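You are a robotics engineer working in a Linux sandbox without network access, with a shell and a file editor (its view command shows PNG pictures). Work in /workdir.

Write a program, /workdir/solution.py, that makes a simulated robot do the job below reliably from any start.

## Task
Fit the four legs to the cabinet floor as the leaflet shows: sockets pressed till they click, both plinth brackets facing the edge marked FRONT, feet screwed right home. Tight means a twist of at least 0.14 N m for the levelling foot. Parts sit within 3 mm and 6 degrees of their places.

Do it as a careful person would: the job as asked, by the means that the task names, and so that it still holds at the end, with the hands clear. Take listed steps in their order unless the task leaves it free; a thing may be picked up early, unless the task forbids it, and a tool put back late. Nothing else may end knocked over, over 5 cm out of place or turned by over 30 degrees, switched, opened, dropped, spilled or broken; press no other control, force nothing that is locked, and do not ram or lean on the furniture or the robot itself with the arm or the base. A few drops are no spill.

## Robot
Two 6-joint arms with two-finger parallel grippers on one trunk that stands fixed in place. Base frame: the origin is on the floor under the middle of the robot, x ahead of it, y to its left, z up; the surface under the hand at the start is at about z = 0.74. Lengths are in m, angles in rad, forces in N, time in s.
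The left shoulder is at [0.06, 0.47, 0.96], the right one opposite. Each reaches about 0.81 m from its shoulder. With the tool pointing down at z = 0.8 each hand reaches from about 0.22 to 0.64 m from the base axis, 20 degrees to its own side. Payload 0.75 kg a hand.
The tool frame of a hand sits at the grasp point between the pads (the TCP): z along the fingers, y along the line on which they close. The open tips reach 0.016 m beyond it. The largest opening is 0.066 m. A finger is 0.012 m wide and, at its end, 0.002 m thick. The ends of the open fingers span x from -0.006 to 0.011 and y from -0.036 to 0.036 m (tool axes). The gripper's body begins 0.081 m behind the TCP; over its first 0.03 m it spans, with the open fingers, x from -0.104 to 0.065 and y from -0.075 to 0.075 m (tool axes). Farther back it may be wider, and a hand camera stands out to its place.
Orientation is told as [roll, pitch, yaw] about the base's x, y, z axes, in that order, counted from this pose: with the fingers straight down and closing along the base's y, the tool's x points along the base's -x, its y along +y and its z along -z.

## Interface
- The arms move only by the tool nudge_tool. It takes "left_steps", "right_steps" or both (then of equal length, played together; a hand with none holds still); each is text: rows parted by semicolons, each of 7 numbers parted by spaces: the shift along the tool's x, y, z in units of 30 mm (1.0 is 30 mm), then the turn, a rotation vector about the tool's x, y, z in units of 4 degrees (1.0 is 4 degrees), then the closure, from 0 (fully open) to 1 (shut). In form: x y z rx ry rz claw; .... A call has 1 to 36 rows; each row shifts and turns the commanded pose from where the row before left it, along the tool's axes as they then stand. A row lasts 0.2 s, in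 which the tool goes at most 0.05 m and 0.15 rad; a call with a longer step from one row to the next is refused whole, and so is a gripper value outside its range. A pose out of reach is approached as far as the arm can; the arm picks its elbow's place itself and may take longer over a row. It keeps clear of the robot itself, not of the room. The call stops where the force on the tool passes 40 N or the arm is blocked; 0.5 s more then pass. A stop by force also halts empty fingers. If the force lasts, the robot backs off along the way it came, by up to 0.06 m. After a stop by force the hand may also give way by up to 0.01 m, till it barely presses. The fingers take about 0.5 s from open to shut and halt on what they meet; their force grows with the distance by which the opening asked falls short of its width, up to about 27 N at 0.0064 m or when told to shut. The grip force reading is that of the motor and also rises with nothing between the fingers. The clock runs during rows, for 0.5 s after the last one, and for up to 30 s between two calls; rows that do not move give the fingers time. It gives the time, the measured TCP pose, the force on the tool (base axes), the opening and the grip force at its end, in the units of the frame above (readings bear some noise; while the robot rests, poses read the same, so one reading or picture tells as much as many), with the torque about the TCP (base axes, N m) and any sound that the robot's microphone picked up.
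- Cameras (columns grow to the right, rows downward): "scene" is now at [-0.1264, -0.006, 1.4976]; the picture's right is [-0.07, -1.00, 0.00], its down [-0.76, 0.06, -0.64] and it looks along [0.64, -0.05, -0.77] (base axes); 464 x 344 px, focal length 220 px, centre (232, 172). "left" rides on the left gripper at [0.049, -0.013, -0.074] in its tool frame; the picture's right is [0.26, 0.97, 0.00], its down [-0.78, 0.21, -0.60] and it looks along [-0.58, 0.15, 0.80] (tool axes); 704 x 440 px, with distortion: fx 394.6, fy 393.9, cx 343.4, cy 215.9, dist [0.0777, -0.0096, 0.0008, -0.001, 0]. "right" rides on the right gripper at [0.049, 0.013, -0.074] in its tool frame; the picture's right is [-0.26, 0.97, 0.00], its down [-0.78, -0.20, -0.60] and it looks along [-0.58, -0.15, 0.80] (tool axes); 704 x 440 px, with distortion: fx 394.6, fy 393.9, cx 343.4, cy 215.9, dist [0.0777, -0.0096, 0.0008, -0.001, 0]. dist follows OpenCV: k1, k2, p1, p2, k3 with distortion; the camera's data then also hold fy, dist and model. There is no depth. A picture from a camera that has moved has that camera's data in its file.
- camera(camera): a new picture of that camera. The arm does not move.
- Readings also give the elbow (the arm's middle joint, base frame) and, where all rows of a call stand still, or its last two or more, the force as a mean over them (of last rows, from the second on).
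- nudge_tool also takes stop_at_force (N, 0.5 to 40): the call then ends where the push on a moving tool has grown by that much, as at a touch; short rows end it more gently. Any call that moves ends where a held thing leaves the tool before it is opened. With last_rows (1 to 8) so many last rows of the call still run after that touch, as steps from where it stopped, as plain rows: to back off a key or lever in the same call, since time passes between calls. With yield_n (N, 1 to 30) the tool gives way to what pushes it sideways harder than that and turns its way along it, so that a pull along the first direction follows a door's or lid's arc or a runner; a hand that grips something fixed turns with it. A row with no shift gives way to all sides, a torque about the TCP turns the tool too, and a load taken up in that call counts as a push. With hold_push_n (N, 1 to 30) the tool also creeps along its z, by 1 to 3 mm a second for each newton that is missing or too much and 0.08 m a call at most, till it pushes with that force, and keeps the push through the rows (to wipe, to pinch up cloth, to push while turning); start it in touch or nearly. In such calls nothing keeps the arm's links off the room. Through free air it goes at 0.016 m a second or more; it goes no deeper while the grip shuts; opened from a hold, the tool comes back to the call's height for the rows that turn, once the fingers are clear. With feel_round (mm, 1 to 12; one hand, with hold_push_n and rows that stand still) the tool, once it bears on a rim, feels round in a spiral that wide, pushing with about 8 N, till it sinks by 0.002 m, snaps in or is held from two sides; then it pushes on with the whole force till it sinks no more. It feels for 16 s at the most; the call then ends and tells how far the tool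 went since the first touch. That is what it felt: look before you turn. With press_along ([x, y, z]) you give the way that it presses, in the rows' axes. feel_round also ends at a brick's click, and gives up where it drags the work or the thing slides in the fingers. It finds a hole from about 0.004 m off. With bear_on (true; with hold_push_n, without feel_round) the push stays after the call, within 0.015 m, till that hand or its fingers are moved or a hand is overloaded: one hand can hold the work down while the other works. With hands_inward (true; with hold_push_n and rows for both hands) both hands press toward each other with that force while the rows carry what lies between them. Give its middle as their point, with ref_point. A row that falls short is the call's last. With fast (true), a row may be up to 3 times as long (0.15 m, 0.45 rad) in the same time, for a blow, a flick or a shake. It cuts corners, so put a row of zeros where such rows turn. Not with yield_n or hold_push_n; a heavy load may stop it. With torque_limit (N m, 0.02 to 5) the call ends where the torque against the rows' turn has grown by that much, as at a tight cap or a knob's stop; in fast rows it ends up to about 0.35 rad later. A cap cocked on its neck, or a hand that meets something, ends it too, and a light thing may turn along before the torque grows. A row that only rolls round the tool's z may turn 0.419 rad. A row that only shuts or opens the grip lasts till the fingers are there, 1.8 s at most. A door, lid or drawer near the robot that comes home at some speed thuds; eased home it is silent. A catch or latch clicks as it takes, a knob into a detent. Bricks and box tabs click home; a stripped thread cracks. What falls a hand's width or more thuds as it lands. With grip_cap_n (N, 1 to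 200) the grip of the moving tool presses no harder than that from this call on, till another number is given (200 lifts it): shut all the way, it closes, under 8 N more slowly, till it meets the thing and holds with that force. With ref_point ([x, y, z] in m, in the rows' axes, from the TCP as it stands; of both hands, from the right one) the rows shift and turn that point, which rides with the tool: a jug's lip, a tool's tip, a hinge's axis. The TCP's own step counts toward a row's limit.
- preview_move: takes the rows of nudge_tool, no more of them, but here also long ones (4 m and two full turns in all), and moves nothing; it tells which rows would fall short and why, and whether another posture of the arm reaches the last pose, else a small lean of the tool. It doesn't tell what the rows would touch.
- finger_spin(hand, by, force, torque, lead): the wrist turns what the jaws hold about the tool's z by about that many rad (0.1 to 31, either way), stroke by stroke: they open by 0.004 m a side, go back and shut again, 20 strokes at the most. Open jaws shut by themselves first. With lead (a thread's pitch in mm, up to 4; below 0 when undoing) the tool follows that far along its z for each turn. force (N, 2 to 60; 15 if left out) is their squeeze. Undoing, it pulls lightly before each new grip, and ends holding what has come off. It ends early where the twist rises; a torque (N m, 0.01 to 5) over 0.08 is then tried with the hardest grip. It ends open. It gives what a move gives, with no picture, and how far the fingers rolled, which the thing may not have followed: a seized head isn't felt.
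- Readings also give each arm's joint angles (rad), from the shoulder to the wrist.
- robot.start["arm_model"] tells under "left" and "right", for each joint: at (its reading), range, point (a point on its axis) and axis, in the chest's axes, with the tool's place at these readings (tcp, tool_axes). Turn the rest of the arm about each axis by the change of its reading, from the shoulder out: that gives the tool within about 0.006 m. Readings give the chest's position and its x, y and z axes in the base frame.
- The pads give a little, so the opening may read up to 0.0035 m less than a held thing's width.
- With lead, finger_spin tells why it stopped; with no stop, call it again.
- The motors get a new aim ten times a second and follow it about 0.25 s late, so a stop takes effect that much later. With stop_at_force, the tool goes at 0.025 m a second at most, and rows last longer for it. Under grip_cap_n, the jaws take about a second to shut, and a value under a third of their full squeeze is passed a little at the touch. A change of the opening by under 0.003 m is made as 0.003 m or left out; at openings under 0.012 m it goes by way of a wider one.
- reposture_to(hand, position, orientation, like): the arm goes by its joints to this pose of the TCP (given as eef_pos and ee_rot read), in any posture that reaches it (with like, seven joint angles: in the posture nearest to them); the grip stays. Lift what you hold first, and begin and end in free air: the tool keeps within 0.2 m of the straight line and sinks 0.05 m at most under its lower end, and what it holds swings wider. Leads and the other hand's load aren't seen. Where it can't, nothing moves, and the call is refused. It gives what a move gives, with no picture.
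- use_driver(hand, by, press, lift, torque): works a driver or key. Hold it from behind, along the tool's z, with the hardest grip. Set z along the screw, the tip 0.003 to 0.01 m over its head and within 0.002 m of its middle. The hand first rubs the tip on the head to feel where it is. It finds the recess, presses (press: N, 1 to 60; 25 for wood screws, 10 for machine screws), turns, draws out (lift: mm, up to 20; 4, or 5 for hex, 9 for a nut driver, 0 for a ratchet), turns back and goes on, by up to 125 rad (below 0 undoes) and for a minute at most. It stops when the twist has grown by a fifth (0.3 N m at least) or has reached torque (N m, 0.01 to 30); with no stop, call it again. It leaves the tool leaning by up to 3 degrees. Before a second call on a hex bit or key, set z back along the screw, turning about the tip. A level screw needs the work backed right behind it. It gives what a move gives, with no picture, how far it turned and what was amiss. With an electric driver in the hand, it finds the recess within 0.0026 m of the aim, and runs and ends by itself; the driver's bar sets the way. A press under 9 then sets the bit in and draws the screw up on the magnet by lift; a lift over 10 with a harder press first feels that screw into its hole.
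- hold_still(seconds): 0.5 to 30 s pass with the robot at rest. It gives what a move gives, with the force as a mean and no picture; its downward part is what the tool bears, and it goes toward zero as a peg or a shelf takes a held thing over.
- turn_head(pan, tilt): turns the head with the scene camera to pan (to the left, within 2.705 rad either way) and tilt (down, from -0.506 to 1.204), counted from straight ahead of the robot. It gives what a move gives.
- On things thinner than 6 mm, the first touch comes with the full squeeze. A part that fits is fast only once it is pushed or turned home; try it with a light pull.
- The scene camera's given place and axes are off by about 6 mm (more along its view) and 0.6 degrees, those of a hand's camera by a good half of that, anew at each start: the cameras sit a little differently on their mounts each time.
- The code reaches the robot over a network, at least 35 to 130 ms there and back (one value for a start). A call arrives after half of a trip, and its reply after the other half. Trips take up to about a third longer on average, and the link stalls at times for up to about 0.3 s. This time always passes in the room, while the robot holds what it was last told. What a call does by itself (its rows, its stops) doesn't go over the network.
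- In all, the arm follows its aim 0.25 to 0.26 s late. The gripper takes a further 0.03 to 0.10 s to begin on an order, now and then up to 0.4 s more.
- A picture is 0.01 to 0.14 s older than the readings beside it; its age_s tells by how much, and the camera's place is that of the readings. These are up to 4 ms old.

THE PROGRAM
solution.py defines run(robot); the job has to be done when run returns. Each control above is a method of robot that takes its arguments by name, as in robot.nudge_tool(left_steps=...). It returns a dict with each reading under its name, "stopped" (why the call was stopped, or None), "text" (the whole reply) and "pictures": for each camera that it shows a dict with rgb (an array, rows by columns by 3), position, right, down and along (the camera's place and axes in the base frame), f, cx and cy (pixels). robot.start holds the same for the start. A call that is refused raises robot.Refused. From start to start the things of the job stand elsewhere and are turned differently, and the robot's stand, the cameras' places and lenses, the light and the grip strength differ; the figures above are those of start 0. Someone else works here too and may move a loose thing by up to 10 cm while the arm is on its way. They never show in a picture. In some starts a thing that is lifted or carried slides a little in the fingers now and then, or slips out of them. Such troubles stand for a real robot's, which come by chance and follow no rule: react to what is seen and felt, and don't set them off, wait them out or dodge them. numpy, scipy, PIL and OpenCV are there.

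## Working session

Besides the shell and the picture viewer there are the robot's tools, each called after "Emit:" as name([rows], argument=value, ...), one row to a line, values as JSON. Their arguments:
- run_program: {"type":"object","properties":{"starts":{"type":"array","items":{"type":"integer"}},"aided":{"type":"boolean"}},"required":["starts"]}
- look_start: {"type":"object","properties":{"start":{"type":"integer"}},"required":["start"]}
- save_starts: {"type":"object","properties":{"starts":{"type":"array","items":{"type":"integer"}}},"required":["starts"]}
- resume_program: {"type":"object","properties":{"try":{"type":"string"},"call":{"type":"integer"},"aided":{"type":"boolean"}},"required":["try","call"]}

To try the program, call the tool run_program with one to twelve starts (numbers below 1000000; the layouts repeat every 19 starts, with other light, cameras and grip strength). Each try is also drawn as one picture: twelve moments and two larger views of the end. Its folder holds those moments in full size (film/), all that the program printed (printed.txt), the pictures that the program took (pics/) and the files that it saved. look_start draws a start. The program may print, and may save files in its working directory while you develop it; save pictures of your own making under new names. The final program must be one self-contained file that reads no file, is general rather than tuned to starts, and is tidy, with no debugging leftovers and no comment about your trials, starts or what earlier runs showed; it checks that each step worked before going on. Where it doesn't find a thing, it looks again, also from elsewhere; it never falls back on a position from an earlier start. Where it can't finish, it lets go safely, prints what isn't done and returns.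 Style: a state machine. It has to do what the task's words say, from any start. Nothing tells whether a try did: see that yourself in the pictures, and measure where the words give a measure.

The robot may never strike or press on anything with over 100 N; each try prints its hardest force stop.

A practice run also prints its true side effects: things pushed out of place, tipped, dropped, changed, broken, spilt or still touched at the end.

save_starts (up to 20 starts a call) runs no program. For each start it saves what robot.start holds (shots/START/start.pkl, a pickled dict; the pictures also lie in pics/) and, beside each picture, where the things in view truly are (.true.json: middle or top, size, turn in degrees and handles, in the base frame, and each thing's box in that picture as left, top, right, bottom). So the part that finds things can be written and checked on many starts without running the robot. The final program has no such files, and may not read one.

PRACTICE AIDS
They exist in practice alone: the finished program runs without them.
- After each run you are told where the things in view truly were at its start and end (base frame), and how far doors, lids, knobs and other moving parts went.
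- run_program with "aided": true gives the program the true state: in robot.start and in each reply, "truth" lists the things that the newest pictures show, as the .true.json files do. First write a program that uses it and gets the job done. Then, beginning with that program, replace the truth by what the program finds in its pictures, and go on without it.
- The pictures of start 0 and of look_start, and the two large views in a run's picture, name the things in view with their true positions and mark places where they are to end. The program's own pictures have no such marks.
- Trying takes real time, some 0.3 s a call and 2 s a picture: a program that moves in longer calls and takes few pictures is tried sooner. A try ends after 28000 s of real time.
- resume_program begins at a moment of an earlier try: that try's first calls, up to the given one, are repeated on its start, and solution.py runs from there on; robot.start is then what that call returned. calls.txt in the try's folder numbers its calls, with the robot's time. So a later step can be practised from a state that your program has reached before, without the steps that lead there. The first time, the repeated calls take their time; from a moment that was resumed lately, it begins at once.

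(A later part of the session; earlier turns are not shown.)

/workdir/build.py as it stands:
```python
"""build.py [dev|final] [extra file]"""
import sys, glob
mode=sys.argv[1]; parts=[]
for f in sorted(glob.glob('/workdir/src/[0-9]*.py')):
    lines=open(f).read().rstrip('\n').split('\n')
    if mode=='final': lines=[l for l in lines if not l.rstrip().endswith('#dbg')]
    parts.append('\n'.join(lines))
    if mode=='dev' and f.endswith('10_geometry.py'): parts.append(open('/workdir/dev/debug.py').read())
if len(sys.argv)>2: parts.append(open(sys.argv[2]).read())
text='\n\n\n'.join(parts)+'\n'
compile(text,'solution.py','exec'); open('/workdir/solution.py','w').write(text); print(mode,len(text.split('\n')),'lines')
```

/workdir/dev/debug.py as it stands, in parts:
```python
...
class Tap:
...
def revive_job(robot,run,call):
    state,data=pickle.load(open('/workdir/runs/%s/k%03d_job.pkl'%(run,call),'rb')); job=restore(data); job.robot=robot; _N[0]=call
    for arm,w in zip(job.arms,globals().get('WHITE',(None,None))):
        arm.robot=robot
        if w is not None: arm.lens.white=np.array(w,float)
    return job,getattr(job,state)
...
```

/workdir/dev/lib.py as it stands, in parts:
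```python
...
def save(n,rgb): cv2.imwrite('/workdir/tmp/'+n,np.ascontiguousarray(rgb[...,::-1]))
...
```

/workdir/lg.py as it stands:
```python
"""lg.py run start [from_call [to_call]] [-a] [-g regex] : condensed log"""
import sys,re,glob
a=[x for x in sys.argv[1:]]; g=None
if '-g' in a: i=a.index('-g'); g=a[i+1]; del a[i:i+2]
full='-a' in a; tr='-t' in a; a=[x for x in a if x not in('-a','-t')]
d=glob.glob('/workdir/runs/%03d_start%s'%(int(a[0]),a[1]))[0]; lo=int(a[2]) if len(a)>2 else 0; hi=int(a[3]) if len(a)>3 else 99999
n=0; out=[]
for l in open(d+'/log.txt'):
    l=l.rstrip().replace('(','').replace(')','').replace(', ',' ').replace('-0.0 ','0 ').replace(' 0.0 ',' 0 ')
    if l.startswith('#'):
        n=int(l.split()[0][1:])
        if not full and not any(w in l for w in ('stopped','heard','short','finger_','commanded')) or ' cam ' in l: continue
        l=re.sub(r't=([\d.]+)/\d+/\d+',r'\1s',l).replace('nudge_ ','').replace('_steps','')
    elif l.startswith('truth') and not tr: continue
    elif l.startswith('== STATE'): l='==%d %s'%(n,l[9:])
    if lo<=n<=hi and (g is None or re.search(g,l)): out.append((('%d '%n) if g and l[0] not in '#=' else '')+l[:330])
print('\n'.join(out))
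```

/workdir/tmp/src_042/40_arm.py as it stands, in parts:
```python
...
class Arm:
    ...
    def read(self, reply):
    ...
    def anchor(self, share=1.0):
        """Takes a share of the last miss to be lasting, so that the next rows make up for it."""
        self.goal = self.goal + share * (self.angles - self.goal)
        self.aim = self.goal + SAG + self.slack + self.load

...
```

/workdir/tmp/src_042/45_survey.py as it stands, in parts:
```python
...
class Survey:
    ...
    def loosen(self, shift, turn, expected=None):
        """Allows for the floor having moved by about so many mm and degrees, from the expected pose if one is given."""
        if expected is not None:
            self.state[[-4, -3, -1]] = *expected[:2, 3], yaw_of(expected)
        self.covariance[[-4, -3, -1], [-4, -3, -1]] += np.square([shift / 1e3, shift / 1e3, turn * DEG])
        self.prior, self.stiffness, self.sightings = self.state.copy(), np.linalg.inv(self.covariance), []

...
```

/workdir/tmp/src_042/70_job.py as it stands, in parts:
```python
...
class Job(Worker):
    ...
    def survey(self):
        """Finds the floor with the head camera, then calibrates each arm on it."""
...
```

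```bash
cd /workdir && ls runs/044_start113/k*_job.pkl | tail -3; python3 lg.py 44 113 -g "SETBACK|stopped|heard|chosen" | cut -c1-220 | tail -70; python3 lg.py 44 113 1090 | tail -30
```

```text
runs/044_start113/k831_job.pkl
runs/044_start113/k910_job.pkl
runs/044_start113/k931_job.pkl
365 chosen bracket left 2.9 [0.6725 0.4112 0.7403 -10.8 0.0] tilt 15 tool 15
391 chosen bracket left 16.7 [0.7396 0.2575 0.7403 8.7 0.0] tilt 36 tool 36
400 SETBACK a bracket cannot be put anywhere as it is held
408 chosen bracket left 19.6 [0.7382 0.2585 0.7403 9.3 0.0] tilt 36 tool 36
425 chosen bracket right 2.0 [0.4573 -0.0358 0.7577 1.6 0.0] tilt 8 tool 8
#435 701.8s right=18 [0.4551 -0.0438 0.8736] [-0.1 -0.2 -2.2] 0 stopped in row 5 right hand: the held thing left the tool; the commanded pose is now the measured one
435 SETBACK a bracket slipped out
444 chosen bracket right 3.0 [0.4748 -0.0297 0.7577 1.3 0.0] tilt 8 tool 8
469 chosen foot right 0.7 [0.4773 -0.4151 0.7743 12.4 0.0] tilt 8 tool 8
#476 779.0s right=5 [0.476 -0.4182 0.832] [-1.1 0.9 -3.1] 0 stopped in row 5 right hand: the held thing left the tool; the commanded pose is now the measured one
476 SETBACK a foot slipped out
485 chosen foot right 31.0 [0.4782 -0.4188 0.7928 10.5 179.3] tilt 127 tool 53
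495 SETBACK a foot slipped out
504 chosen foot right 31.0 [0.4769 -0.4181 0.7935 -3.4 179.5] tilt 127 tool 53
514 SETBACK a foot cannot be put anywhere as it is held
521 chosen foot right 32.1 [0.4811 -0.4167 0.7925 -2.3 179.7] tilt 120 tool 60
530 SETBACK the fingers did not get hold of a foot
538 chosen foot right 32.2 [0.4768 -0.4188 0.7934 -10.5 179.6] tilt 120 tool 60
547 SETBACK the fingers did not get hold of a foot
555 chosen foot right 32.6 [0.477 -0.4188 0.7932 22.6 179.6] tilt 127 tool 53
564 SETBACK the fingers did not get hold of a foot
572 chosen foot right 32.6 [0.4766 -0.4191 0.7936 56.5 179.8] tilt 127 tool 53
581 SETBACK the fingers did not get hold of a foot
589 chosen foot right 34.1 [0.4767 -0.4186 0.7931 23.6 179.5] tilt 127 tool 53
597 SETBACK a foot cannot be put anywhere as it is held
604 chosen foot right 34.9 [0.4805 -0.418 0.7918 139.8 179.6] tilt 120 tool 60
613 SETBACK the fingers did not get hold of a foot
621 chosen foot right 35.1 [0.4761 -0.4196 0.7933 -2.6 179.5] tilt 127 tool 53
630 SETBACK a foot cannot be put anywhere as it is held
638 chosen foot right 35.7 [0.4801 -0.4163 0.7927 108.3 179.9] tilt 127 tool 53
648 SETBACK the fingers did not get hold of a foot
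656 chosen foot right 33.8 [0.4746 -0.424 0.7929 7.5 179.2] tilt 134 tool 45
658 SETBACK a foot needs another grip
658 chosen foot right 35.0 [0.4804 -0.4214 0.792 -122.2 179.9] tilt 134 tool 46
660 SETBACK a foot needs another grip
660 chosen foot right 33.1 [0.4765 -0.4192 0.792 -129.7 173.9] tilt 134 tool 41
662 SETBACK a foot needs another grip
662 chosen foot right 34.4 [0.48 -0.4198 0.7941 -173.4 174.8] tilt 114 tool 61
664 SETBACK a foot is not where it was
672 chosen foot right 34.5 [0.4743 -0.4242 0.7932 32.2 179.8] tilt 134 tool 46
681 SETBACK the fingers did not get hold of a foot
689 chosen foot right 36.1 [0.4747 -0.424 0.793 19.7 179.5] tilt 141 tool 39
691 SETBACK a foot needs another grip
691 chosen foot right 36.1 [0.4795 -0.4211 0.7925 76.2 179.2] tilt 114 tool 65
693 SETBACK a foot is not where it was
701 chosen foot right 33.9 [0.4745 -0.4243 0.7935 38.5 179.7] tilt 134 tool 46
703 SETBACK a foot needs another grip
703 chosen foot right 36.0 [0.4806 -0.4211 0.792 67.1 179.1] tilt 114 tool 65
705 SETBACK a foot is not where it was
713 chosen foot right 33.8 [0.4744 -0.424 0.7933 9.0 179.6] tilt 134 tool 46
715 SETBACK a foot needs another grip
715 chosen foot right 36.1 [0.4805 -0.4215 0.7921 147.9 179.4] tilt 114 tool 65
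717 SETBACK a foot is not where it was
725 chosen foot right 36.0 [0.4748 -0.4241 0.7933 26.2 179.5] tilt 141 tool 39
#741 1441.8s right=2 [0.3569 -0.0034 0.8108] [3.4 3.2 1.0] 0.0512 stopped in row 2 right hand: the force on the tool passed its limit at 43 N the readings are from after the stop; the commanded pose is now the measured o
745 chosen foot right 34.4 [0.3526 0.004 0.7718 180.0 180.0] tilt 134 tool 46
747 SETBACK a foot is not where it was
756 chosen foot left 0.5 [0.3482 0.0026 0.7907 -99.1 0.4] tilt 8 tool 8
#822 1609.7s finger hand=left by=2 force=15 torque=0.25 lead=3.0 [0.4893 0.1446 0.8558] [1.3 -1.3 0.8] 0.066 fingers rolled: 0.75 strokes: 2 stopped: the twist at the wrist rose to the torque asked for
#826 1629.3s finger hand=left by=2 force=15 torque=0.25 lead=3.0 [0.4899 0.1464 0.8572] [0.7 -0.5 0.3] 0.0656 fingers rolled: 0 strokes: 2 stopped: the twist at the wrist rose to the torque asked for
831 chosen foot right 0.7 [0.5516 -0.3985 0.7743 12.4 0.0] tilt 8 tool 8
#901 1777.3s finger hand=right by=2 force=15 torque=0.25 lead=3.0 [0.4992 -0.1384 0.8604] [-0.5 -0.7 0.4] 0.0644 fingers rolled: 1.117 strokes: 2 stopped: the twist at the wrist rose to the torque asked for
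#905 1792.7s finger hand=right by=2 force=15 torque=0.25 lead=3.0 [0.4976 -0.14 0.8607] [0.6 0.3 0.4] 0.0644 fingers rolled: 0.087 strokes: 2 stopped: the twist at the wrist rose to the torque asked for
931 chosen foot right 0.7 [0.6249 -0.3829 0.7743 12.4 0.0] tilt 8 tool 8
#998 1971.5s finger hand=right by=2 force=15 torque=0.25 lead=3.0 [0.4258 -0.1271 0.8591] [-1.8 -1.4 0.2] 0.0644 fingers rolled: 0.663 strokes: 2 stopped: the twist at the wrist rose to the torque asked for
#1003 1988.3s finger hand=right by=2 force=15 torque=0.25 lead=3.0 [0.4273 -0.127 0.8603] [0.9 0.3 0.0] 0.0656 fingers rolled: 0.087 strokes: 2 stopped: the twist at the wrist rose to the torque asked for
1008 chosen foot right 10.0 [0.695 -0.3675 0.7743 12.4 0.0] tilt 29 tool 29
1026 chosen foot left 0.7 [0.4507 0.0503 0.7848 64.4 0.0] tilt 8 tool 8
#1091 2157.4s finger hand=left by=2 force=15 torque=0.25 lead=3.0 [0.4762 0.1513 0.8529] [1.8 -1.4 -0.1] 0.0644 fingers rolled: 0.646 strokes: 2 stopped: the twist at the wrist rose to the torque asked for
#1097 2175.1s finger hand=left by=2 force=15 torque=0.25 lead=3.0 [0.4772 0.151 0.8569] [1.5 -0.7 0.9] 0.066 fingers rolled: 0.105 strokes: 2 stopped: the twist at the wrist rose to the torque asked for
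line_up 0 [ 0.3 -0.7 -0.3] 0.31
#1091 2157.4s finger hand=left by=2 force=15 torque=0.25 lead=3.0 [0.4762 0.1513 0.8529] [1.8 -1.4 -0.1] 0.0644 fingers rolled: 0.646 strokes: 2 stopped: the twist at the wrist rose to the torque asked for
spun [0.6 0.6 2.8 0.1 -0.4 16.6]
line_up 0 [-1.5 -1.9  0.4] 0.24
line_up 1 [-1.3 -2.   0.8] 0.25
line_up 2 [0.3 0.8 0.9] 0.17
#1097 2175.1s finger hand=left by=2 force=15 torque=0.25 lead=3.0 [0.4772 0.151 0.8569] [1.5 -0.7 0.9] 0.066 fingers rolled: 0.105 strokes: 2 stopped: the twist at the wrist rose to the torque asked for
spun [-0.3 1.1 -1.1 0.5 -0.4 15.4]
==1100 inspect foot left -1 1
side foot 0.88 139 [-0.4 2.3 0.9 -0.2 0 -0.0]
==1102 choose foot left -1 1
==1102 square_brackets None left -1 1
sight left 1.0 87 [0 -0.1 -0.3 0 0 0.1]
side bracket 0.86 89 [1.3 -0.3 -0.4 0.1 -0.1 -2.6]
squared [0 -1.4 3.6 -0.2 0.4 0.1] [-5.   2.6  0.3]
sight left 1.0 87 [0.0 0.2 -0.4 -0.1 0 0.0]
side bracket 0.9 89 [1.7 -0.2 -0.5 0.2 -0.1 0.4]
sight right 1.0 110 [-0.9 -0.6 0.3 0 0 -0.0]
side bracket 0.85 75 [2.2 0 -0.9 0 0.1 -4.4]
squared [-0.5 -2.0 0.6 0.5 0.1 -0.6] [-3.3 -2.7  0.8]
sight right 1.0 104 [0.2 0 0 0 0 0.0]
side bracket 0.88 81 [1.9 -0.5 -0.4 0.1 0.2 -0.7]
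==1125 withdraw None left -1 1
```

```bash
cd /workdir && ls runs/044_start113/k1*_job.pkl | tail -3; cat > tmp/sq.py <<'EOF'
def run(robot):
    robot=Tap(robot); job,state=revive_job(robot,'044_start113',1102)
    for a in job.arms:
        a.read(robot.start); a.goal=a.angles; a.anchor()
    job.bench.survey.loosen(5,2)
    job.first=job.square_brackets; job.run()
EOF
python3 build.py dev tmp/sq.py
```

```text
runs/044_start113/k136_job.pkl
runs/044_start113/k164_job.pkl
runs/044_start113/k181_job.pkl
dev 2369 lines
```

Emit:
resume_program(try="043_start113", call=836, aided=true)

```text
start 113: the program ran to its end; ended at 1563 s after 42 calls; force stops 0; side effects: none; picture: runs/045_start113/film.png
truly, at the start (base frame, m): cabinet floor middle [0.544, -0.004, 0.749], turned -101.0 degrees; leg tube middle [0.456, -0.333, 0.788], turned -78.0 degrees; leg tube middle [0.529, -0.317, 0.788], turned -78.0 degrees; leg tube middle [0.603, -0.301, 0.788], turned -78.0 degrees; leg tube middle [0.676, -0.285, 0.788], turned -78.0 degrees; plinth bracket middle [0.72, 0.258, 0.748], turned -81.0 degrees; plinth bracket middle [0.654, 0.414, 0.748], turned -101.0 degrees; leg socket middle [0.427, 0.274, 0.76], turned -101.0 degrees; levelling foot middle [0.474, -0.415, 0.767], turned -78.0 degrees; leg socket middle [0.451, 0.358, 0.76], turned -92.0 degrees; levelling foot middle [0.547, -0.399, 0.767], turned -78.0 degrees; leg socket middle [0.565, 0.27, 0.76], turned -86.0 degrees; levelling foot middle [0.621, -0.383, 0.767], turned -78.0 degrees; leg socket middle [0.556, 0.397, 0.76], turned -82.0 degrees; levelling foot middle [0.694, -0.367, 0.767], turned -78.0 degrees; leg rack middle [0.575, -0.35, 0.754], turned -78.0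 degrees
truly, at the end (base frame, m): cabinet floor middle [0.532, -0.003, 0.749], turned -100.0 degrees; leg tube middle [0.424, -0.12, 0.807], turned -102.0 degrees; leg tube middle [0.591, -0.151, 0.806], turned -10.0 degrees; leg tube middle [0.473, 0.146, 0.806], turned -10.0 degrees; leg tube middle [0.64, 0.115, 0.806], turned -11.0 degrees; plinth bracket middle [0.416, -0.116, 0.806], turned -119.0 degrees; plinth bracket middle [0.465, 0.147, 0.806], turned -100.0 degrees; leg socket middle [0.473, 0.145, 0.768], turned -100.0 degrees; levelling foot middle [0.591, -0.151, 0.842], turned -70.0 degrees; leg socket middle [0.64, 0.115, 0.767], turned -100.0 degrees; levelling foot middle [0.64, 0.115, 0.842], turned -10.0 degrees; leg socket middle [0.424, -0.12, 0.768], turned -100.0 degrees; levelling foot middle [0.424, -0.12, 0.842], turned -42.0 degrees; leg socket middle [0.591, -0.151, 0.767], turned -100.0 degrees; levelling foot middle [0.473, 0.146, 0.842], turned -45.0 degrees; leg rack middle [0.575, -0.349, 0.754], turned -78.0 degrees
Not done: bracket of the front right leg
```

```bash
cd /workdir && python3 lg.py 45 113 -a -t | cut -c1-200 | head -70
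```

```text
==0 square_brackets foot left -1 1
truth ['g foot' 0.591 -0.151 0.842 20.0 0 'g foot' 0.64 0.115 0.842 80.0 0 'g foot' 0.424 -0.12 0.842 48.0 0 'g foot' 0.473 0.146 0.842 45.0 0]
#1103 1506.0s left=2 [0.4063 0.1728 0.8538] [-2.1 0.9 1.1] 0.066
sight left 1.0 91 [-3.3 -0.7 1.1 0.1 0 0.4]
side bracket 0.89 87 [1.8 0.5 -0.2 0.2 -0.1 0.1]
#1105 1509.6s left=13 [0.2696 0.358 0.9847] [2.2 -1.1 0.9] 0.066
#1106 1512.8s right=13 [0.3464 -0.1202 0.8491] [-0.3 -0.5 1.8] 0.066
sight right 1.0 115 [-0.8 -0.3 0.4 0 0 -0.0]
side bracket 0.77 81 [0.5 0.1 -0.2 0.2 0.2 -16.9]
#1108 1514.4s right=2 grip_cap_n=200 [0.3461 -0.12 0.8488] [0.0 -1.8 1.3] 0.034
#1109 1515.6s right=3 [0.3616 -0.1177 0.8182] [0.2 0.9 1.6] 0.034
#1110 1516.6s right=2 [0.3677 -0.1235 0.8165] [0.1 0 0.9] 0.034
#1111 1517.6s right=2 [0.3722 -0.1267 0.8152] [-1.2 -2.6 0.6] 0.034
#1112 1519.5s right=6 [0.3872 -0.1296 0.815] [-2.2 -2.6 0.2] 0.034
squared [0.1 -2.8 1.8 0.4 0.1 -0.1] [-2.2 -2.6  0.2]
#1113 1520.9s right=4 [0.3679 -0.1199 0.8191] [2.3 3.1 -1.3] 0.034
#1114 1522.1s right=2 grip_cap_n=200 [0.3677 -0.1203 0.8192] [3.0 1.8 -0.8] 0.066
#1115 1524.6s right=9 [0.3508 -0.1208 0.8562] [-0.3 -1.1 1.4] 0.066
sight right 1.0 103 [0.2 -0.4 0.1 0 0 0.0]
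side bracket 0.8 85 [0.7 0 -0.4 0.1 0.2 -17.0]
#1117 1526.1s right=2 grip_cap_n=200 [0.3504 -0.1215 0.8547] [0.0 0.3 0.0] 0.034
#1118 1527.3s right=3 [0.3581 -0.1175 0.8184] [-0.1 0.7 0.6] 0.034
#1119 1528.3s right=2 [0.3682 -0.1246 0.8141] [-1.7 -1.5 0.4] 0.034
#1120 1529.4s right=2 [0.3704 -0.1251 0.8149] [-1.3 -2.4 0.6] 0.034
#1121 1531.2s right=6 [0.3893 -0.1289 0.8179] [-2.2 -2.2 1.4] 0.034
squared [-2.9 -2.0 0.2 0.3 -0.1 -0.4] [-2.2 -2.2  1.4]
#1122 1532.6s right=4 [0.3687 -0.1212 0.8205] [2.5 3.1 -2.3] 0.034
#1123 1533.8s right=2 grip_cap_n=200 [0.3685 -0.1217 0.8206] [2.3 3.1 -0.9] 0.066
#1124 1536.3s right=9 [0.351 -0.1187 0.8543] [-1.3 -0.7 0.7] 0.066
sight right 1.0 104 [-0.2 0.4 0.2 0 0 0.0]
side bracket 0.8 85 [0.8 -0.1 -0.2 0.1 0.3 -17.2]
#1126 1537.8s right=2 grip_cap_n=200 [0.3513 -0.1187 0.8541] [-1.6 -1.8 1.0] 0.034
#1127 1539.0s right=3 [0.3583 -0.1177 0.8206] [0.5 -0.1 1.4] 0.034
#1128 1540.1s right=2 [0.3677 -0.1254 0.816] [-0.4 -0.8 0.4] 0.034
#1129 1541.1s right=2 [0.3702 -0.1263 0.8144] [-2.0 -2.9 0.0] 0.034
#1130 1542.9s right=6 [0.3881 -0.1303 0.8151] [-1.5 -3.4 1.4] 0.034
squared [-0.8 -3.2 2.2 0.1 0 -0.4] [-1.5 -3.4  1.4]
#1131 1544.3s right=4 [0.3681 -0.1229 0.8186] [2.0 3.5 -1.2] 0.034
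#1132 1545.5s right=2 grip_cap_n=200 [0.3686 -0.1233 0.8192] [2.2 3.1 -1.3] 0.066
#1133 1548.0s right=9 [0.3498 -0.1186 0.8582] [-0.7 0 1.1] 0.066
sight right 1.0 106 [0.1 -0.1 -0.1 0 0 0.0]
side bracket 0.8 83 [0.7 -0.1 -0.3 0.2 0.3 -17.0]
#1135 1549.5s right=2 grip_cap_n=200 [0.3495 -0.1191 0.857] [-1.1 -0.9 1.3] 0.034
#1136 1550.8s right=3 [0.3603 -0.1206 0.818] [1.1 0.9 0.9] 0.034
#1137 1551.8s right=2 [0.3675 -0.124 0.8152] [-1.1 -0.4 1.3] 0.034
#1138 1552.8s right=2 [0.3715 -0.1263 0.8133] [-2.4 -1.6 0.5] 0.034
#1139 1554.7s right=6 [0.3879 -0.129 0.813] [-2.1 -1.7 0.1] 0.034
squared [0.7 -2.1 3.8 0.4 0.1 0.5] [-2.1 -1.7  0.1]
#1140 1556.1s right=4 [0.3693 -0.1188 0.8171] [1.8 2.1 -2.1] 0.034
#1141 1557.3s right=2 grip_cap_n=200 [0.369 -0.1196 0.8174] [0.6 1.6 -1.3] 0.066
#1142 1559.7s right=9 [0.3485 -0.1183 0.8584] [0.5 0.7 0.9] 0.066
sight right 1.0 109 [-0.2 0 0.1 0 0 0.0]
side bracket 0.8 84 [0.9 -0.2 -0.5 0.1 0.2 -17.1]
==1143 withdraw foot left -1 1
truth ['g foot' 0.591 -0.151 0.842 20.0 0 'g foot' 0.64 0.115 0.842 80.0 0 'g foot' 0.424 -0.12 0.842 48.0 0 'g foot' 0.473 0.146 0.842 45.0 0]
#1144 1563.3s right=13 [0.2703 -0.3619 0.9892] [2.0 1.8 0.7] 0.066
```

```bash
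cd /workdir && cat src/30_vision.py | sed -n 75,284p
```

```text
                layers = [2.0 * np.log((g + 20) / (r + 20)), 0.4 * np.log(r + 25)]
            else:
                layers = [1.5 * np.log((r + 25) / (b + 25)), np.log(g + 25)]
            self.channels[colour] = [layer.astype(np.float32) for layer in layers]
        return self.channels[colour]

    def edge_maps(self, colour):
        """Half-size maps of how near an edge of each direction is: sixteen directions in
        which the colour begins, then eight for edges of either sign."""
        if (colour, "edges") not in self.channels:
            small = [halved(layer) for layer in self.channel(colour)]
            slopes = np.array([[cv2.Sobel(layer, -1, dx, 1 - dx) / 8 for dx in (1, 0)] for layer in small])
            total = np.sum(slopes ** 2, (0, 1)) + 1e-9
            maps = np.empty((24,) + total.shape, np.float32)
            for k, (x, y) in enumerate(np.float32(ring_points(1, np.arange(8) * np.pi / 8))):
                across = x * slopes[:, 0] + y * slopes[:, 1]
                power = np.sum(across ** 2, 0)
                strength = np.maximum(np.sqrt(power) * (power / total) ** 4 - 0.008, 0)
                strength /= strength + 0.04
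                for index, part in ((k, across[0] < 0), (k + 8, across[0] >= 0)):
                    widened = cv2.dilate(strength * part, np.ones((3, 3), np.uint8))
                    maps[index] = 0.7 * cv2.GaussianBlur(widened, (0, 0), 1.0) + 0.3 * strength * part
                maps[k + 16] = np.maximum(maps[k], maps[k + 8])
            self.channels[colour, "edges"] = maps
        return self.channels[colour, "edges"]

    def hidden(self, points):
        """Whether points in the camera's frame lie behind one of the screens."""
        hit = np.zeros(len(points), bool)
        for shape, pose, margin in self.screens:
            back = inverse(pose)
            hit |= shape.blocks(back[:3, 3], moved(back, points), margin=margin)
        return hit

    def covered(self, level, edge=0.0):
        """A half-size mask of where the screens hide the level z, or where that lies short of x = edge."""
        grid = np.stack(np.meshgrid(np.arange(2, self.size[0], 4), np.arange(2, self.size[1], 4)), -1)
        points = self.on_plane(grid, level)
        mask = np.uint8(self.hidden(moved(inverse(self.pose), points)) | (points[:, 0] < edge)).reshape(grid.shape[:2])
        return cv2.dilate(cv2.resize(mask, tuple(self.size // 2), interpolation=cv2.INTER_NEAREST), np.ones((5, 5))) > 0

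    def shows(self, colour):
        """A half-size mask of what has that colour."""
        small = halved(cv2.GaussianBlur(self.rgb, (0, 0), 1.2))
        r, g, b = ((small + 4) / (self.white + 4)).transpose(2, 0, 1)
        return {"black": (r < 0.55) & (b > (0.45 + 0.7 * r) * r) & (b < 1.25 * r + 0.02),
                "grey": (g > 0.25) & (g < 0.82) & (b > 0.82 * r) & (b < 1.15 * r),
                "orange": (r > 0.3) & (g < 0.7 * r) & (b < 0.5 * r),
                "blue": b > 1.25 * r + 0.04}[colour]

    def spots(self, mask, z, step, within=2.0):
        """The points of a level grid over the table that show within a half-size mask."""
        grid = np.mgrid[0.18:0.92:step, -0.66:0.66:step].reshape(2, -1).T
        points = moved(inverse(self.pose), np.c_[grid, np.full(len(grid), z)])
        pixels = self.pixels(points)
        index = np.flatnonzero(self.inside(pixels) & (points[:, 2] > 0.05) & (np.linalg.norm(points, axis=1) < within))
        x, y = (pixels[index] / 2).astype(int).T
        return grid[index[mask[y, x]]]


class Outline:
    """The visible edge samples of a shape at a pose in the camera's frame. A whole
    outline keeps those that lie outside the picture or behind its screens."""

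    def __init__(self, picture, shape, pose, whole=False):
        eye = inverse(pose)[:3, 3]
        points, tangents, sides = shape.samples(eye)
        placed = moved(pose, points)
        index = np.flatnonzero((placed[:, 2] > 0.01) & (whole | picture.inside(picture.pixels(placed))))
        index = index[~shape.blocks(eye, points[index], margin=-0.0002)]
        index = index if whole else index[~picture.hidden(placed[index])]
        points, tangents, sides = points[index], tangents[index], sides[index].astype(float)
        sight = points - eye
        left = unit(np.cross(tangents, sight)) * np.linalg.norm(sight, axis=1, keepdims=True) * 2 / picture.focal[0]
        covered = [shape.blocks(eye, points + way * left, length=9.0).astype(float) for way in (1, -1)]
        self.sides = np.where(sides != 0, sides, covered[0] - covered[1])
        self.points, self.edges = points, (points, tangents, self.sides)
        self.pixels = picture.pixels(moved(pose, points))
        self.along = unit(picture.pixels(moved(pose, points + 1e-4 * tangents)) - self.pixels)
        self.normals = np.c_[self.along[:, 1], -self.along[:, 0]]


def edge_strength(picture, colour, outline, reach):
    """How much of an edge there is at each whole step across each sample, from -reach to reach."""
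    steps = np.arange(-reach - 2, reach + 3, dtype=np.float32)
    grid = (outline.pixels[:, None, None] + outline.normals[:, None, None] * steps[:, None]
            + outline.along[:, None, None] * np.array([-1.5, 0, 1.5])[:, None, None]).astype(np.float32)
    grid = grid.reshape(-1, len(steps), 2)
    slopes = []
    for layer in picture.channel(colour):
        profile = cv2.remap(layer, grid, None, cv2.INTER_LINEAR, borderMode=cv2.BORDER_REPLICATE)
        profile = profile.reshape(-1, 3, len(steps)).mean(1)
        slopes.append((profile[:, 2:] - profile[:, :-2]) / 2)
    strength = np.sqrt(sum(slope ** 2 for slope in slopes))
    if colour != "grey":
        strength[slopes[0] * outline.sides[:, None] > 0] = 0
    return strength


def find_edges(picture, colour, outline, reach):
    """For each sample the offset to the likeliest edge across it, and that edge's weight."""
    strength = edge_strength(picture, colour, outline, reach)
    before, here, after = strength[:, :-2], strength[:, 1:-1], strength[:, 2:]
    steps = np.arange(-reach, reach + 1)
    nearness = np.exp(-0.5 * (steps / (0.8 * reach)) ** 2)
    merit = np.where((here >= before) & (here > after), here / (here + 0.04), 0) * nearness
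    pick = (np.arange(len(here)), merit.argmax(1))
    bend = np.minimum(before[pick] - 2 * here[pick] + after[pick], -1e-9)
    offsets = steps[pick[1]] + np.clip(0.5 * (before[pick] - after[pick]) / bend, -0.5, 0.5)
    return offsets, np.where(merit[pick] > 0, np.clip((here[pick] - 0.012) / 0.03, 0, 1), 0)


class Fit:
    """A fitted pose in the camera's frame. match is the share of the sure edges that were
    found, support their number, and information what the picture alone tells of the pose."""

    def __init__(self, pose, match=0.0, support=0.0, information=np.zeros((6, 6))):
        self.pose, self.match, self.support, self.information = pose, match, support, information


def pose_slopes(picture, pose, points, normals):
    """Pixels of the points, and how they move across their edges with a twist of the pose."""
    pixels = picture.pixels(moved(pose, points))
    step = 1e-5
    rate = np.stack([np.sum((picture.pixels(moved(pose, points + step * axis)) - pixels) * normals, 1)
                     for axis in np.eye(3)], 1) / step
    return pixels, np.c_[rate, np.cross(points, rate)]


def refine(picture, shape, pose, doubt, prior=None, reaches=(6, 4, 3, 2)):
    """Pulls a pose in the camera's frame onto the picture's edges. It is held to the prior
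    pose as far as doubt, the covariance of its twist, demands."""
    prior = pose if prior is None else prior
    stiffness = np.linalg.inv(doubt)
    for reach in reaches:
        outline = Outline(picture, shape, pose)
        if len(outline.points) < 8:
            return Fit(pose)
        offsets, weights = find_edges(picture, shape.colour, outline, reach)
        targets = outline.pixels + outline.normals * offsets[:, None]
        for width in (0.7 * reach, 0.45 * reach, 0.3 * reach):
            pixels, slopes = pose_slopes(picture, pose, outline.points, outline.normals)
            misses = np.sum((targets - pixels) * outline.normals, 1)
            trust = weights / (1 + (misses / max(width, 0.8)) ** 2) ** 2 / max(width, 0.8) ** 2
            information = slopes.T @ (slopes * trust[:, None])
            pull = slopes.T @ (trust * misses) - stiffness @ gap(prior, pose)
            pose = nudged(pose, np.linalg.solve(information + stiffness, pull))
    hits = weights * np.exp(-0.5 * (misses / 1.2) ** 2)
    sure = outline.sides != 0
    return Fit(pose, hits[sure].sum() / max(sure.sum(), 1), hits.sum(), information)


def merits(picture, colour, points, tangents, sides, poses, covered=None):
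    """How well edge samples lie on the picture's edges at each of many poses in the camera's frame."""
    keep = slice(None, None, 1 + len(points) // 110)
    sides = sides[keep] * (colour != "grey")
    turns = poses[:, :3, :3].transpose(0, 2, 1).astype(np.float32)
    points = points[keep].astype(np.float32) @ turns + poses[:, None, :3, 3].astype(np.float32)
    tangents = tangents[keep].astype(np.float32) @ turns
    along = tangents[..., :2] - points[..., :2] * (tangents[..., 2:] / points[..., 2:])
    direction = np.rint(np.arctan2(-along[..., 0], along[..., 1]) * (8 / np.pi)).astype(int)
    layer = np.where(sides == 0, 16 + direction % 8, (direction + 8 * (sides < 0)) % 16)
    pixels = picture.pixels(points)
    x, y = np.clip(np.rint(pixels / 2 - 0.25).astype(int), 0, picture.size // 2 - 1).transpose(2, 0, 1)
    seen = picture.inside(pixels) if covered is None else picture.inside(pixels) & ~covered[y, x]
    return np.where(seen, picture.edge_maps(colour)[layer, y, x], 0.15).mean(1)


def locate(picture, shape, pose, doubt, count=2000, tries=3):
    """Searches round a pose in the camera's frame, as far as the doubt in it suggests,
    and refines the likeliest finds."""
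    outline = Outline(picture, shape, pose)
    if len(outline.points) < 8:
        return Fit(pose)
    random, root = np.random.default_rng(0), np.linalg.cholesky(doubt)

    def rate(draws):
        likelihood = 1 - 0.006 * np.sum(draws ** 2, 1)
        return merits(picture, shape.colour, *outline.edges, twisted(pose, draws @ root.T)) * likelihood

    draws = random.normal(size=(count, 6))
    draws = draws[np.argsort(-rate(draws))[:12]]
    for width in (0.3, 0.15, 0.07):
        near = draws[:, None] + random.normal(size=(12, 40, 6)) * width * (np.arange(40) > 0)[:, None]
        rating = rate(near.reshape(-1, 6)).reshape(12, 40)
        draws = near[np.arange(12), rating.argmax(1)]
    starts = [pose] + list(twisted(pose, draws[np.argsort(-rating.max(1))[:tries]] @ root.T))
    fits = [refine(picture, shape, start, doubt, pose) for start in starts]
    return max(fits, key=lambda fit: fit.support * (1 + fit.match))


def detect(picture, shape, rest, spots, yaws, most, spacing=0.025):
    """The likeliest poses of a shape that lies in its resting pose at one of the spots, turned by one of the yaws."""
    view, covered = inverse(picture.pose), picture.covered(rest[2, 3])
    tiles = np.floor(spots / (4 * spacing))
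    ratings, poses = [np.zeros(0)], [np.zeros((0, 4, 4))]
    for tile in np.unique(tiles, axis=0):
        here = spots[np.all(tiles == tile, 1)]
        for k, yaw in enumerate(yaws):
            middle = upright(*here.mean(0), 0, yaw) @ rest
            if k % 3 == 0:
                outline = Outline(picture, shape, view @ middle, whole=True)
            poses.append(np.tile(middle, (len(here), 1, 1)))
            poses[-1][:, :2, 3] += here - here.mean(0)
            ratings.append(merits(picture, shape.colour, *outline.edges, view @ poses[-1], covered))
    ratings, poses, finds = np.concatenate(ratings), np.concatenate(poses), []
    while len(finds) < most and ratings.max(initial=0) > 0.25:
        finds.append(poses[ratings.argmax()])
        ratings[np.linalg.norm(poses[:, :2, 3] - finds[-1][:2, 3], axis=1) < spacing] = 0
    return finds
```

```bash
cd /workdir && cat src/60_bench.py src/58_strays.py; ls runs/043_start113/pics/*_right.png | xargs -n1 basename | tr '\n' ' '
```

```text
# ----------------------------------------------------------------------------
# What is known of the bench
# ----------------------------------------------------------------------------

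TABLE_HEIGHT = 0.74


def find_in_scene(picture, shape, rest, spots, yaws, least):
    """The level pose at which a large shape best fits the head camera's picture, or None."""
    doubt = doubt_of(spread(10, 6, 1, 3))
    fits = [locate(picture, shape, inverse(picture.pose) @ pose, doubt, 300, 1)
            for pose in detect(picture, shape, rest, spots, yaws * DEG, 4, 0.05)]
    best = max(fits, key=lambda fit: fit.support, default=None)
    log("scene", [round(fit.match, 2) for fit in fits], best and xyz(picture.pose @ best.pose))  #dbg
    return levelled(picture.pose @ best.pose, rest[2, 3]) if best and best.match > least else None


def find_floor(picture):
    top = TABLE_HEIGHT + FLOOR_THICK
    labels = picture.spots(cv2.dilate(np.uint8(picture.shows("blue")), np.ones((3, 3))) > 0, top, 0.012)
    return find_in_scene(picture, FLOOR, frame((-np.mean(LABEL_X), 0, top)), labels, np.arange(-90, 90, 5), 0.5)


def find_leaflet(picture):
    spots = np.mgrid[0.55:0.92:0.015, -0.3:0.3:0.015].reshape(2, -1).T
    return find_in_scene(picture, LEAFLET, frame((0, 0, TABLE_HEIGHT)), spots, np.arange(-24, 25, 4), 0.6)


def find_table_edge(picture, floor):
    """How far ahead the table begins: where the picture darkens most, all the way across, before the floor."""
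    xs = np.arange(0.18, floor[0, 3] - FLOOR_HALF[0], 0.002)
    points = np.stack(np.meshgrid(xs, np.arange(-0.5, 0.5, 0.01), TABLE_HEIGHT), -1)[:, :, 0]
    shades = cv2.remap(picture.channel("black")[0], np.float32(picture.project(points)), None, cv2.INTER_LINEAR)
    return xs[2 + np.median(shades[:, 4:] - shades[:, :-4], 0).argmax()]


def distance_to_go(floor, goal):
    """About how far the floor's corners are from where they would be at the goal."""
    return apart(floor, goal) + 0.2 * abs(wrap(yaw_of(goal) - yaw_of(floor)))


class Bench:
    """The floor, the parts that are not in a hand, the rack's pockets and the leaflet."""

    def __init__(self, survey, leaflet, edge):
        self.survey, self.edge = survey, edge
        self.fixtures = [] if leaflet is None else [(LEAFLET, leaflet)]
        self.known, self.pockets = [], []

    @property
    def floor(self):
        return self.survey.floor

    @property
    def table(self):
        return self.floor[2, 3] - FLOOR_THICK

    @property
    def parts(self):
        return [self.placed(part) for part in self.known]

    def placed(self, part):
        """The part, with its pose brought up to date if it rides on the floor."""
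        if part.leg:
            part.pose = self.floor @ raised(part.place, part.proud)
        return part

    def fit_in(self, part, leg, yaw=0.0):
        """Notes that a part has been put into its seat; a foot has its thread still to go."""
        part.leg, part.racked, part.leaning, part.proud = leg, False, False, part.kind.thread
        part.place = on_leg(leg, part.kind.seat - part.proud, yaw)
        self.known.append(self.placed(part))

    def loose(self, kind=None):
        return [part for part in self.parts if not part.leg and kind in (None, part.kind)]

    def fitted(self, kind, leg):
        return next((part for part in self.parts if part.kind is kind and part.leg == leg), None)

    def open_legs(self, kind):
        return [leg for leg in kind.legs if not self.fitted(kind, leg)]

    def done(self, kind, leg):
        return any(part.kind is kind and part.leg == leg and part.fast for part in self.known)

    def missing(self):
        return [kind for kind in KINDS if sum(part.kind is kind for part in self.known) < len(kind.legs)]

    def forget_rack(self):
        self.known, self.pockets = [part for part in self.known if not part.racked], []

    def note_rack(self):
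        """Takes the pockets from the parts in them. The tubes' square ends are hidden, but turned like the rows."""
        parts = [part for part in self.parts if part.racked]
        if len(parts) >= len(self.pockets):
            ways = [complex(*(a.pose - b.pose)[:2, 3]) for a in parts for b in parts if a is not b and a.kind is b.kind]
            yaw = np.angle(sum(way ** 4 / abs(way) ** 2 for way in ways)) / 4
            self.pockets = [upright(*part.pose[:2, 3], self.table, yaw) for part in parts]
        for part in parts:
            part.pose = upright(*part.pose[:3, 3], yaw_of(self.pockets[0]))

    def terrain(self, margin=0.006, parts=None, floor=True):
        """The heights of all that is known, or of the fixed things and the given parts."""
        things = [(part.kind.shape, part.pose) for part in (self.parts if parts is None else parts)]
        things += [(POCKET, pocket) for pocket in self.pockets] + self.fixtures + [(FLOOR, self.floor)] * floor
        return Terrain(self.table, things, margin)

    def terrain_round(self, part, margin=0.006):
        return self.terrain(margin, [other for other in self.parts if other is not part])

    def crowding(self, part, tools, widths):
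        """What it costs to take a part with the tool at these poses, where the part has these widths:
        nothing if the wide open hand has room to spare, more if only a snug one has, or barely."""
        roomy, tight = self.terrain_round(part), self.terrain_round(part, 0.003)
        hands = np.array([hand_points(snug(width)) for width in widths])
        room = roomy.clearance(tools, HAND), roomy.clearance(tools, hands), tight.clearance(tools, hands)
        return np.select(np.greater(room, 0), (0, 3, 8), np.inf)

    def on_floor(self, pose):
        return np.all(np.abs((inverse(self.floor) @ pose)[:2, 3]) < FLOOR_HALF)

    def work_place(self, arms, legs, origin):
        """The place nearest to its origin at which the floor has these legs in easy reach and over
        the table, and to which it can slide without meeting anything."""
        floor, terrain = self.floor, self.terrain(0.008, self.loose(), floor=False)
        rim = np.vstack(FLOOR.points[:4])[::2] + (0.002 - FLOOR_THICK) * UP
        options = np.mgrid[-0.2:0.001:0.01, -0.1:0.101:0.01, -20:21:4].reshape(3, -1).T
        places = np.array([shifted(origin, (x, y, 0)) @ upright(yaw=yaw * DEG) for x, y, yaw in options])
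        tools = np.array([places @ on_leg(leg, FOOT.seat + 0.02) @ tool_at((0, 0, 0)) for leg in legs])
        stretch = np.min([np.linalg.norm(arm.wrist(tools), axis=-1) / arm.span for arm in arms], 0).max(0)
        overhang = self.edge - np.min([(places @ on_leg(leg, 0))[:, 0, 3] for leg in FRONT_LEGS], 0)
        blocked = sum(terrain.clearance(floor + share * (places - floor), rim) < 0 for share in np.linspace(0.2, 1, 5))
        way = np.hypot(*options.T[:2]) + 0.1 * np.abs(options[:, 2] * DEG)
        best = np.argmin(100 * np.maximum(stretch - 0.935, 0) + 60 * np.maximum(overhang, 0) + 3 * blocked + 10 * way)
        log("work place", options[best], round(stretch[best], 3), blocked[best], round(overhang[best], 3))  #dbg
        return places[best]

    # Measuring in the hands' pictures

    def screened(self, picture, target=None):
        """The picture with screens for what may hide the target, or else the floor."""
        middle, radius, margin = (target.middle, 0.12, 0.0) if target else (self.floor[:3, 3], 0.35, 0.002)
        things = [(part.kind.bulk, part.pose) for part in self.parts
                  if part is not target and np.linalg.norm(part.middle - middle) < radius]
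        if target and target.racked:
            things.append((POCKET, levelled(target.pose, self.table)))
        return picture.behind(things, margin)

    def clue(self, picture, kind):
        things = [(part.kind.bulk, part.pose) for part in self.parts] + self.fixtures
        return Clue(picture.behind(things, 0.002), kind, self.table, self.edge + 0.005)

    def sight_floor(self, arm, picture):
        found = self.survey.sight(arm, self.screened(picture))
        picture.pose = arm.pose @ arm.mount
        return found

    def balance(self, arm, picture):
        """Learns how the arm's camera shows the floor's white."""
        points = np.mgrid[-0.08:0.13:0.01, -0.1:0.1:0.01, 0:1].reshape(3, -1).T
        arm.lens.white = np.percentile(picture.colours_at(moved(self.floor, points)), 60, 0)

    def blur(self, picture, point):
        """How poorly a picture would tell where a point of the floor lies, in mm."""
        pose = inverse(picture.pose) @ self.floor
        outline = Outline(self.screened(picture), FLOOR, pose)
        slopes = pose_slopes(picture, pose, outline.points, outline.normals)[1] @ transport(frame(point))[:, [0, 1, 5]]
        doubt = np.linalg.inv(slopes.T @ slopes / 36 ** 2 + 1e3 * np.eye(3))
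        return 1e3 * np.sqrt(np.diag(doubt) @ (1, 1, 0.05 ** 2)) + max(70 - len(slopes), 0) / 2

    def examine(self, picture, part, sigma, count=1500):
        """Fits a part near where it is expected; sigma is the spread of its pose. Gives the fit and its pose."""
        if part.kind.round and abs(part.pose[2, 2]) > np.cos(ERECT):
            sigma = np.r_[sigma[:5], 0.1 * DEG]
        level = transport(frame(part.kind.centre, part.pose[:3, :3].T))
        doubt = level @ doubt_of(sigma) @ level.T
        if part.kind is TUBE and not part.erect:
            doubt[5, 5] += (20 * DEG) ** 2
        expected = inverse(picture.pose) @ part.pose
        fit = locate(self.screened(picture, part), part.kind.shape, expected, doubt, count, 1 + (count > 500))
        return fit, picture.pose @ fit.pose

    def measure(self, picture, part, shift, count):
        """Corrects the pose of a loose part by up to about so many mm; a leaning one also in height and lean."""
        fit, seen = self.examine(picture, part, spread(shift, *((2, 3) if part.leaning else (0.7, 0.4)), 6), count)
        if part.kind.round:
            seen = seen @ upright(yaw=-gap(part.pose, seen)[5])
        return fit, seen if part.leaning else slid(part.pose, seen)

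    def confirm(self, picture, part):
        """Looks for a loose part where it is expected, and corrects its place."""
        fit, pose = self.measure(picture, part, 4 if part.leaning else 8, 1500)
        log("confirm", part.kind.name, round(fit.match, 2), int(fit.support), f6(gap(part.pose, pose)))  #dbg
        shot(picture, part.kind.name, [(part.kind.shape, fit.pose)])  #dbg
        if fit.match < 0.5 or fit.support < 50:
            return False
        part.pose = pose
        return True

    def tenon_turn(self, picture, tube):
        """By how much a standing tube's square end is turned from what is believed; None if that does not show."""
        picture, pose = self.screened(picture, tube), inverse(picture.pose) @ tube.pose
        doubt = doubt_of(spread(0.4, 0.4, 0.1, 0.5))
        fits = [refine(picture, TENON, pose @ upright(yaw=yaw * DEG), doubt, reaches=(3, 2))
                for yaw in range(-45, 45, 3)]
        best = max(fits, key=lambda fit: fit.match * fit.support)
        log("tenon", round(best.match, 2), int(best.support), f6(gap(pose, best.pose)))  #dbg
        shot(picture, "tenon", [(TENON, best.pose)])  #dbg
        return gap(pose, best.pose)[5] if best.match > 0.65 and best.support > 15 else None

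    def candidates(self, picture, kind):
        """Parts of a kind that may be in the picture as they are laid out."""
        rest = raised(frame((0, 0, kind.racked)) if kind.racked else kind.rests[0], self.table)
        dense = Clue(picture, kind, self.table, self.edge).dense()
        spots = picture.spots(dense > 1, moved(rest, kind.centre)[2], 0.004, 0.55)
        yaws = [0.0] if kind.round else np.arange(0, 360 / kind.symmetry, 10) * DEG
        poses = detect(picture, kind.shape, rest, spots, yaws, len(kind.legs) + 2)
        return [Part(kind, pose, racked=bool(kind.racked)) for pose in poses if not self.on_floor(pose)]

    def take_stock(self, picture):
        """Adds the parts that the picture shows, where no better seen one is known."""
        for kind in self.missing():
            settled = [part for part in self.parts if part.leg or part.merit > 0.8]
            for part in self.candidates(picture, kind):
                rivals = [other for other in self.parts if np.linalg.norm((other.middle - part.middle)[:2]) < 0.032]
                if any(other in settled for other in rivals):
                    continue
                known, self.known = self.known, [other for other in self.known if other not in rivals]
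                fit, part.pose = self.measure(picture, part, 3, 150)
                part.merit = fit.match * min(fit.support / 100, 1)
                found = fit.match > 0.68 and part.merit > max([0.55] + [other.merit for other in rivals])
                self.known = self.known + [part] if found else known
                if found: log("stock", kind.name, part.racked, round(fit.match, 2), int(fit.support), xyz(part.pose))  #dbg
        self.note_rack()
        shot(picture, "stock", [(part.kind.shape, inverse(picture.pose) @ part.pose) for part in self.parts])  #dbg
        keep("stock", (plain(picture), self.floor, picture.screens[0][1]))  #dbg

    def find_stray(self, pictures, kind, spot):
        """Adds the part of a kind that lies near a spot, if all the pictures agree on one."""
        keep("stray", ([(plain(p), p.screens[0][1], p.white) for p in pictures], kind.name, spot, snapshot(self)))  #dbg
        clues, ground, finds = [self.clue(picture, kind) for picture in pictures], self.terrain(0, []), []
        for pose in likeliest_poses(clues, spot, ground):
            part, matches = Part(kind, pose, leaning=True), []
            for picture in pictures * 2:
                fit, part.pose = self.examine(picture, part, spread(2, 2, 4, 4), 100)
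                matches.append(fit.match * min(fit.support / 60, 1))
            filling = np.mean([clue.at(moved(part.pose, kind.edges[0])) for clue in clues])
            part.merit = np.mean(matches[-len(pictures):]) + 0.5 * filling
            finds.append(part)
            part.note = (np.round(matches[-len(pictures):], 2), round(filling, 2), xyz(part.pose))  #dbg
        for part in sorted(finds, key=lambda part: -part.merit)[:3]: log("stray", kind.name, round(part.merit, 2), *part.__dict__.pop("note"))  #dbg
        part = max(finds, key=lambda part: part.merit)
        for picture in pictures: shot(picture, "stray", [(kind.shape, inverse(picture.pose) @ part.pose)])  #dbg
        if part.merit > 0.75:
            self.adopt(part, ground)
        return part  #dbg

    def adopt(self, part, ground):
        """Notes a stray part: as put in if it has dropped into an open seat, else as resting or as it was seen."""
        kind, pose = part.kind, part.kind.normalised(part.pose)
        for leg in self.open_legs(kind):
            off = gap(self.floor @ on_leg(leg, kind.seat - kind.thread), pose)
            if np.hypot(*off[:2]) < 0.003 and off[2] < kind.mouth - 0.5 * kind.lead and kind is not BRACKET:
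                return self.fit_in(part, leg, off[5] - wrap(off[5], 2 * np.pi / kind.symmetry))
        for rest in kind.rests:
            resting = slid(raised(rest, ground.under(part.middle)), pose)
            if pose[2, :3] @ rest[2, :3] > np.cos(6 * DEG) and apart(pose, resting) < 0.004:
                pose, part.leaning = resting, False
        part.pose = pose
        self.known.append(part)
# ----------------------------------------------------------------------------
# Finding a part however it lies, in several pictures at once
# ----------------------------------------------------------------------------

class Clue:
    """What a picture shows of a kind's colour that its screens do not account for. worth tells for each
    pixel how well a point of such a part would go there: 1 on that, 0 where nothing can be told, else less."""

    def __init__(self, picture, kind, table, edge):
        self.picture, self.kind, self.table = picture, kind, table
        self.blind, tinted = picture.covered(table, edge), picture.shows(kind.shape.colour)
        self.mask = cv2.morphologyEx(np.float32(tinted & ~self.blind), cv2.MORPH_OPEN, np.ones((2, 2)))
        outside = cv2.distanceTransform(np.uint8(~(tinted | self.blind)), cv2.DIST_L2, 3)
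        self.worth = cv2.dilate(self.mask, np.ones((3, 3))) - np.clip(outside - 1, 0, 9) / 3

    def dense(self):
        """For each pixel, the share of its neighbourhood that is in the mask, against what a part should give."""
        return cv2.GaussianBlur(self.mask, (0, 0), 6) / (0.12 if self.kind is BRACKET else 0.35)

    def spots(self):
        """The middles of the patches that are large enough for a part, as points over the table."""
        dense = self.dense()
        y, x = np.nonzero((dense > 1) & (dense == cv2.dilate(dense, np.ones((21, 21)))))
        return self.picture.on_plane(2 * np.c_[x, y], self.table + 0.025) if len(x) else []

    def at(self, points):
        pixels = self.picture.project(points)
        x, y = np.moveaxis(np.clip(pixels / 2, 0, self.picture.size // 2 - 1).astype(int), -1, 0)
        return self.worth[y, x] * self.picture.inside(pixels)

    def rate(self, poses, ground):
        """How well the part would account for this picture at each of the poses; what is under the ground is hidden."""
        points = self.kind.edges[0] @ poses[:, :3, :3].swapaxes(1, 2) + poses[:, None, :3, 3]
        filling = np.mean(self.at(points) * (points[..., 2] > ground.under(points) - 0.003), 1)
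        in_view = inverse(self.picture.pose) @ poses
        return filling + merits(self.picture, self.kind.shape.colour, *self.kind.edges, in_view, self.blind)


def likeliest_poses(clues, spot, ground, count=10000, most=10):
    """Different poses near a spot at which a part accounts best for all the clues. They are
    climbed to from random ones: some at rest on the ground, some turned any way above it."""
    kind, random = clues[0].kind, np.random.default_rng(0)
    turns = Rotation.from_rotvec(np.outer(random.uniform(0, 2 * np.pi, 10 * count), UP)).as_matrix()
    rests = np.array(kind.rests)[random.integers(len(kind.rests), size=len(turns))]
    middles = spot + random.uniform(-0.05, 0.05, (len(turns), 3))
    turns, middles[:, 2] = turns @ rests[:, :3, :3], ground.under(middles) + rests[:, 2] @ (*kind.centre, 1)
    turns[::2] = Rotation.from_quat(random.normal(size=(len(turns) // 2, 4))).as_matrix()
    middles[::2, 2] += random.uniform(-0.01, 0.045, len(turns) // 2)
    promise = sum(clue.at(middles + random.normal(size=(4, *middles.shape)) * 0.007).mean(0) for clue in clues)
    seeds = np.argsort(-promise)[:count]
    poses = frames(middles[seeds], turns[seeds])

    def rate(poses):
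        flat = poses.reshape(-1, 4, 4) @ frame(-kind.centre)
        return sum(clue.rate(flat, ground) for clue in clues).reshape(poses.shape[:-2])

    rating = rate(poses)
    for size, keep in (1, 300), (1, 300), (0.7, 200), (0.5, 200), (0.3, 150), (0.2, 100), (0.1, 100):
        twists = random.normal(size=(keep, 16, 6)) * size * spread(4, 4, 12, 12) * (np.arange(16) > 0)[:, None]
        near = twisted(poses[np.argsort(-rating)[:keep], None], twists)
        rating = rate(near)
        poses, rating = near[np.arange(keep), rating.argmax(1)], rating.max(1)
    finds = []
    for pose in poses[np.argsort(-rating)] @ frame(-kind.centre):
        if not any(kind.alike(pose, other) for other in finds):
            finds.append(kind.normalised(pose))
    return finds[:most]
000_right.png 020_right.png 021_right.png 023_right.png 025_right.png 028_right.png 030_right.png 046_right.png 048_right.png 111_right.png 118_right.png 120_right.png 143_right.png 155_right.png 231_right.png 238_right.png 240_right.png 262_right.png 264_right.png 272_right.png 274_right.png 290_right.png 292_right.png 300_right.png 302_right.png 318_right.png 320_right.png 326_right.png 329_right.png 372_right.png 380_right.png 383_right.png 483_right.png 490_right.png 492_right.png 508_right.png 510_right.png 516_right.png 518_right.png 533_right.png 589_right.png 591_right.png 598_right.png 600_right.png 692_right.png 706_right.png 713_right.png 715_right.png 732_right.png 789_right.png 791_right.png 797_right.png 800_right.png 902_right.png 911_right.png 920_right.png 929_right.png 938_right.png 
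```

```bash
cd /workdir && python3 -c "
from PIL import Image, ImageDraw
n=['508','516','518','533','589','600','692','706','713','715','732','800']
im=Image.new('RGB',(1408,880*3//3*1+0))
W,H=469,293
im=Image.new('RGB',(W*3,H*4))
for i,k in enumerate(n):
    p=Image.open('runs/043_start113/pics/%s_right.png'%k).rotate(180).resize((W,H)); ImageDraw.Draw(p).text((4,4),k,fill='yellow')
    im.paste(p,((i%3)*W,(i//3)*H))
im.save('tmp/v113.png')"
```

```text
(no output)
```

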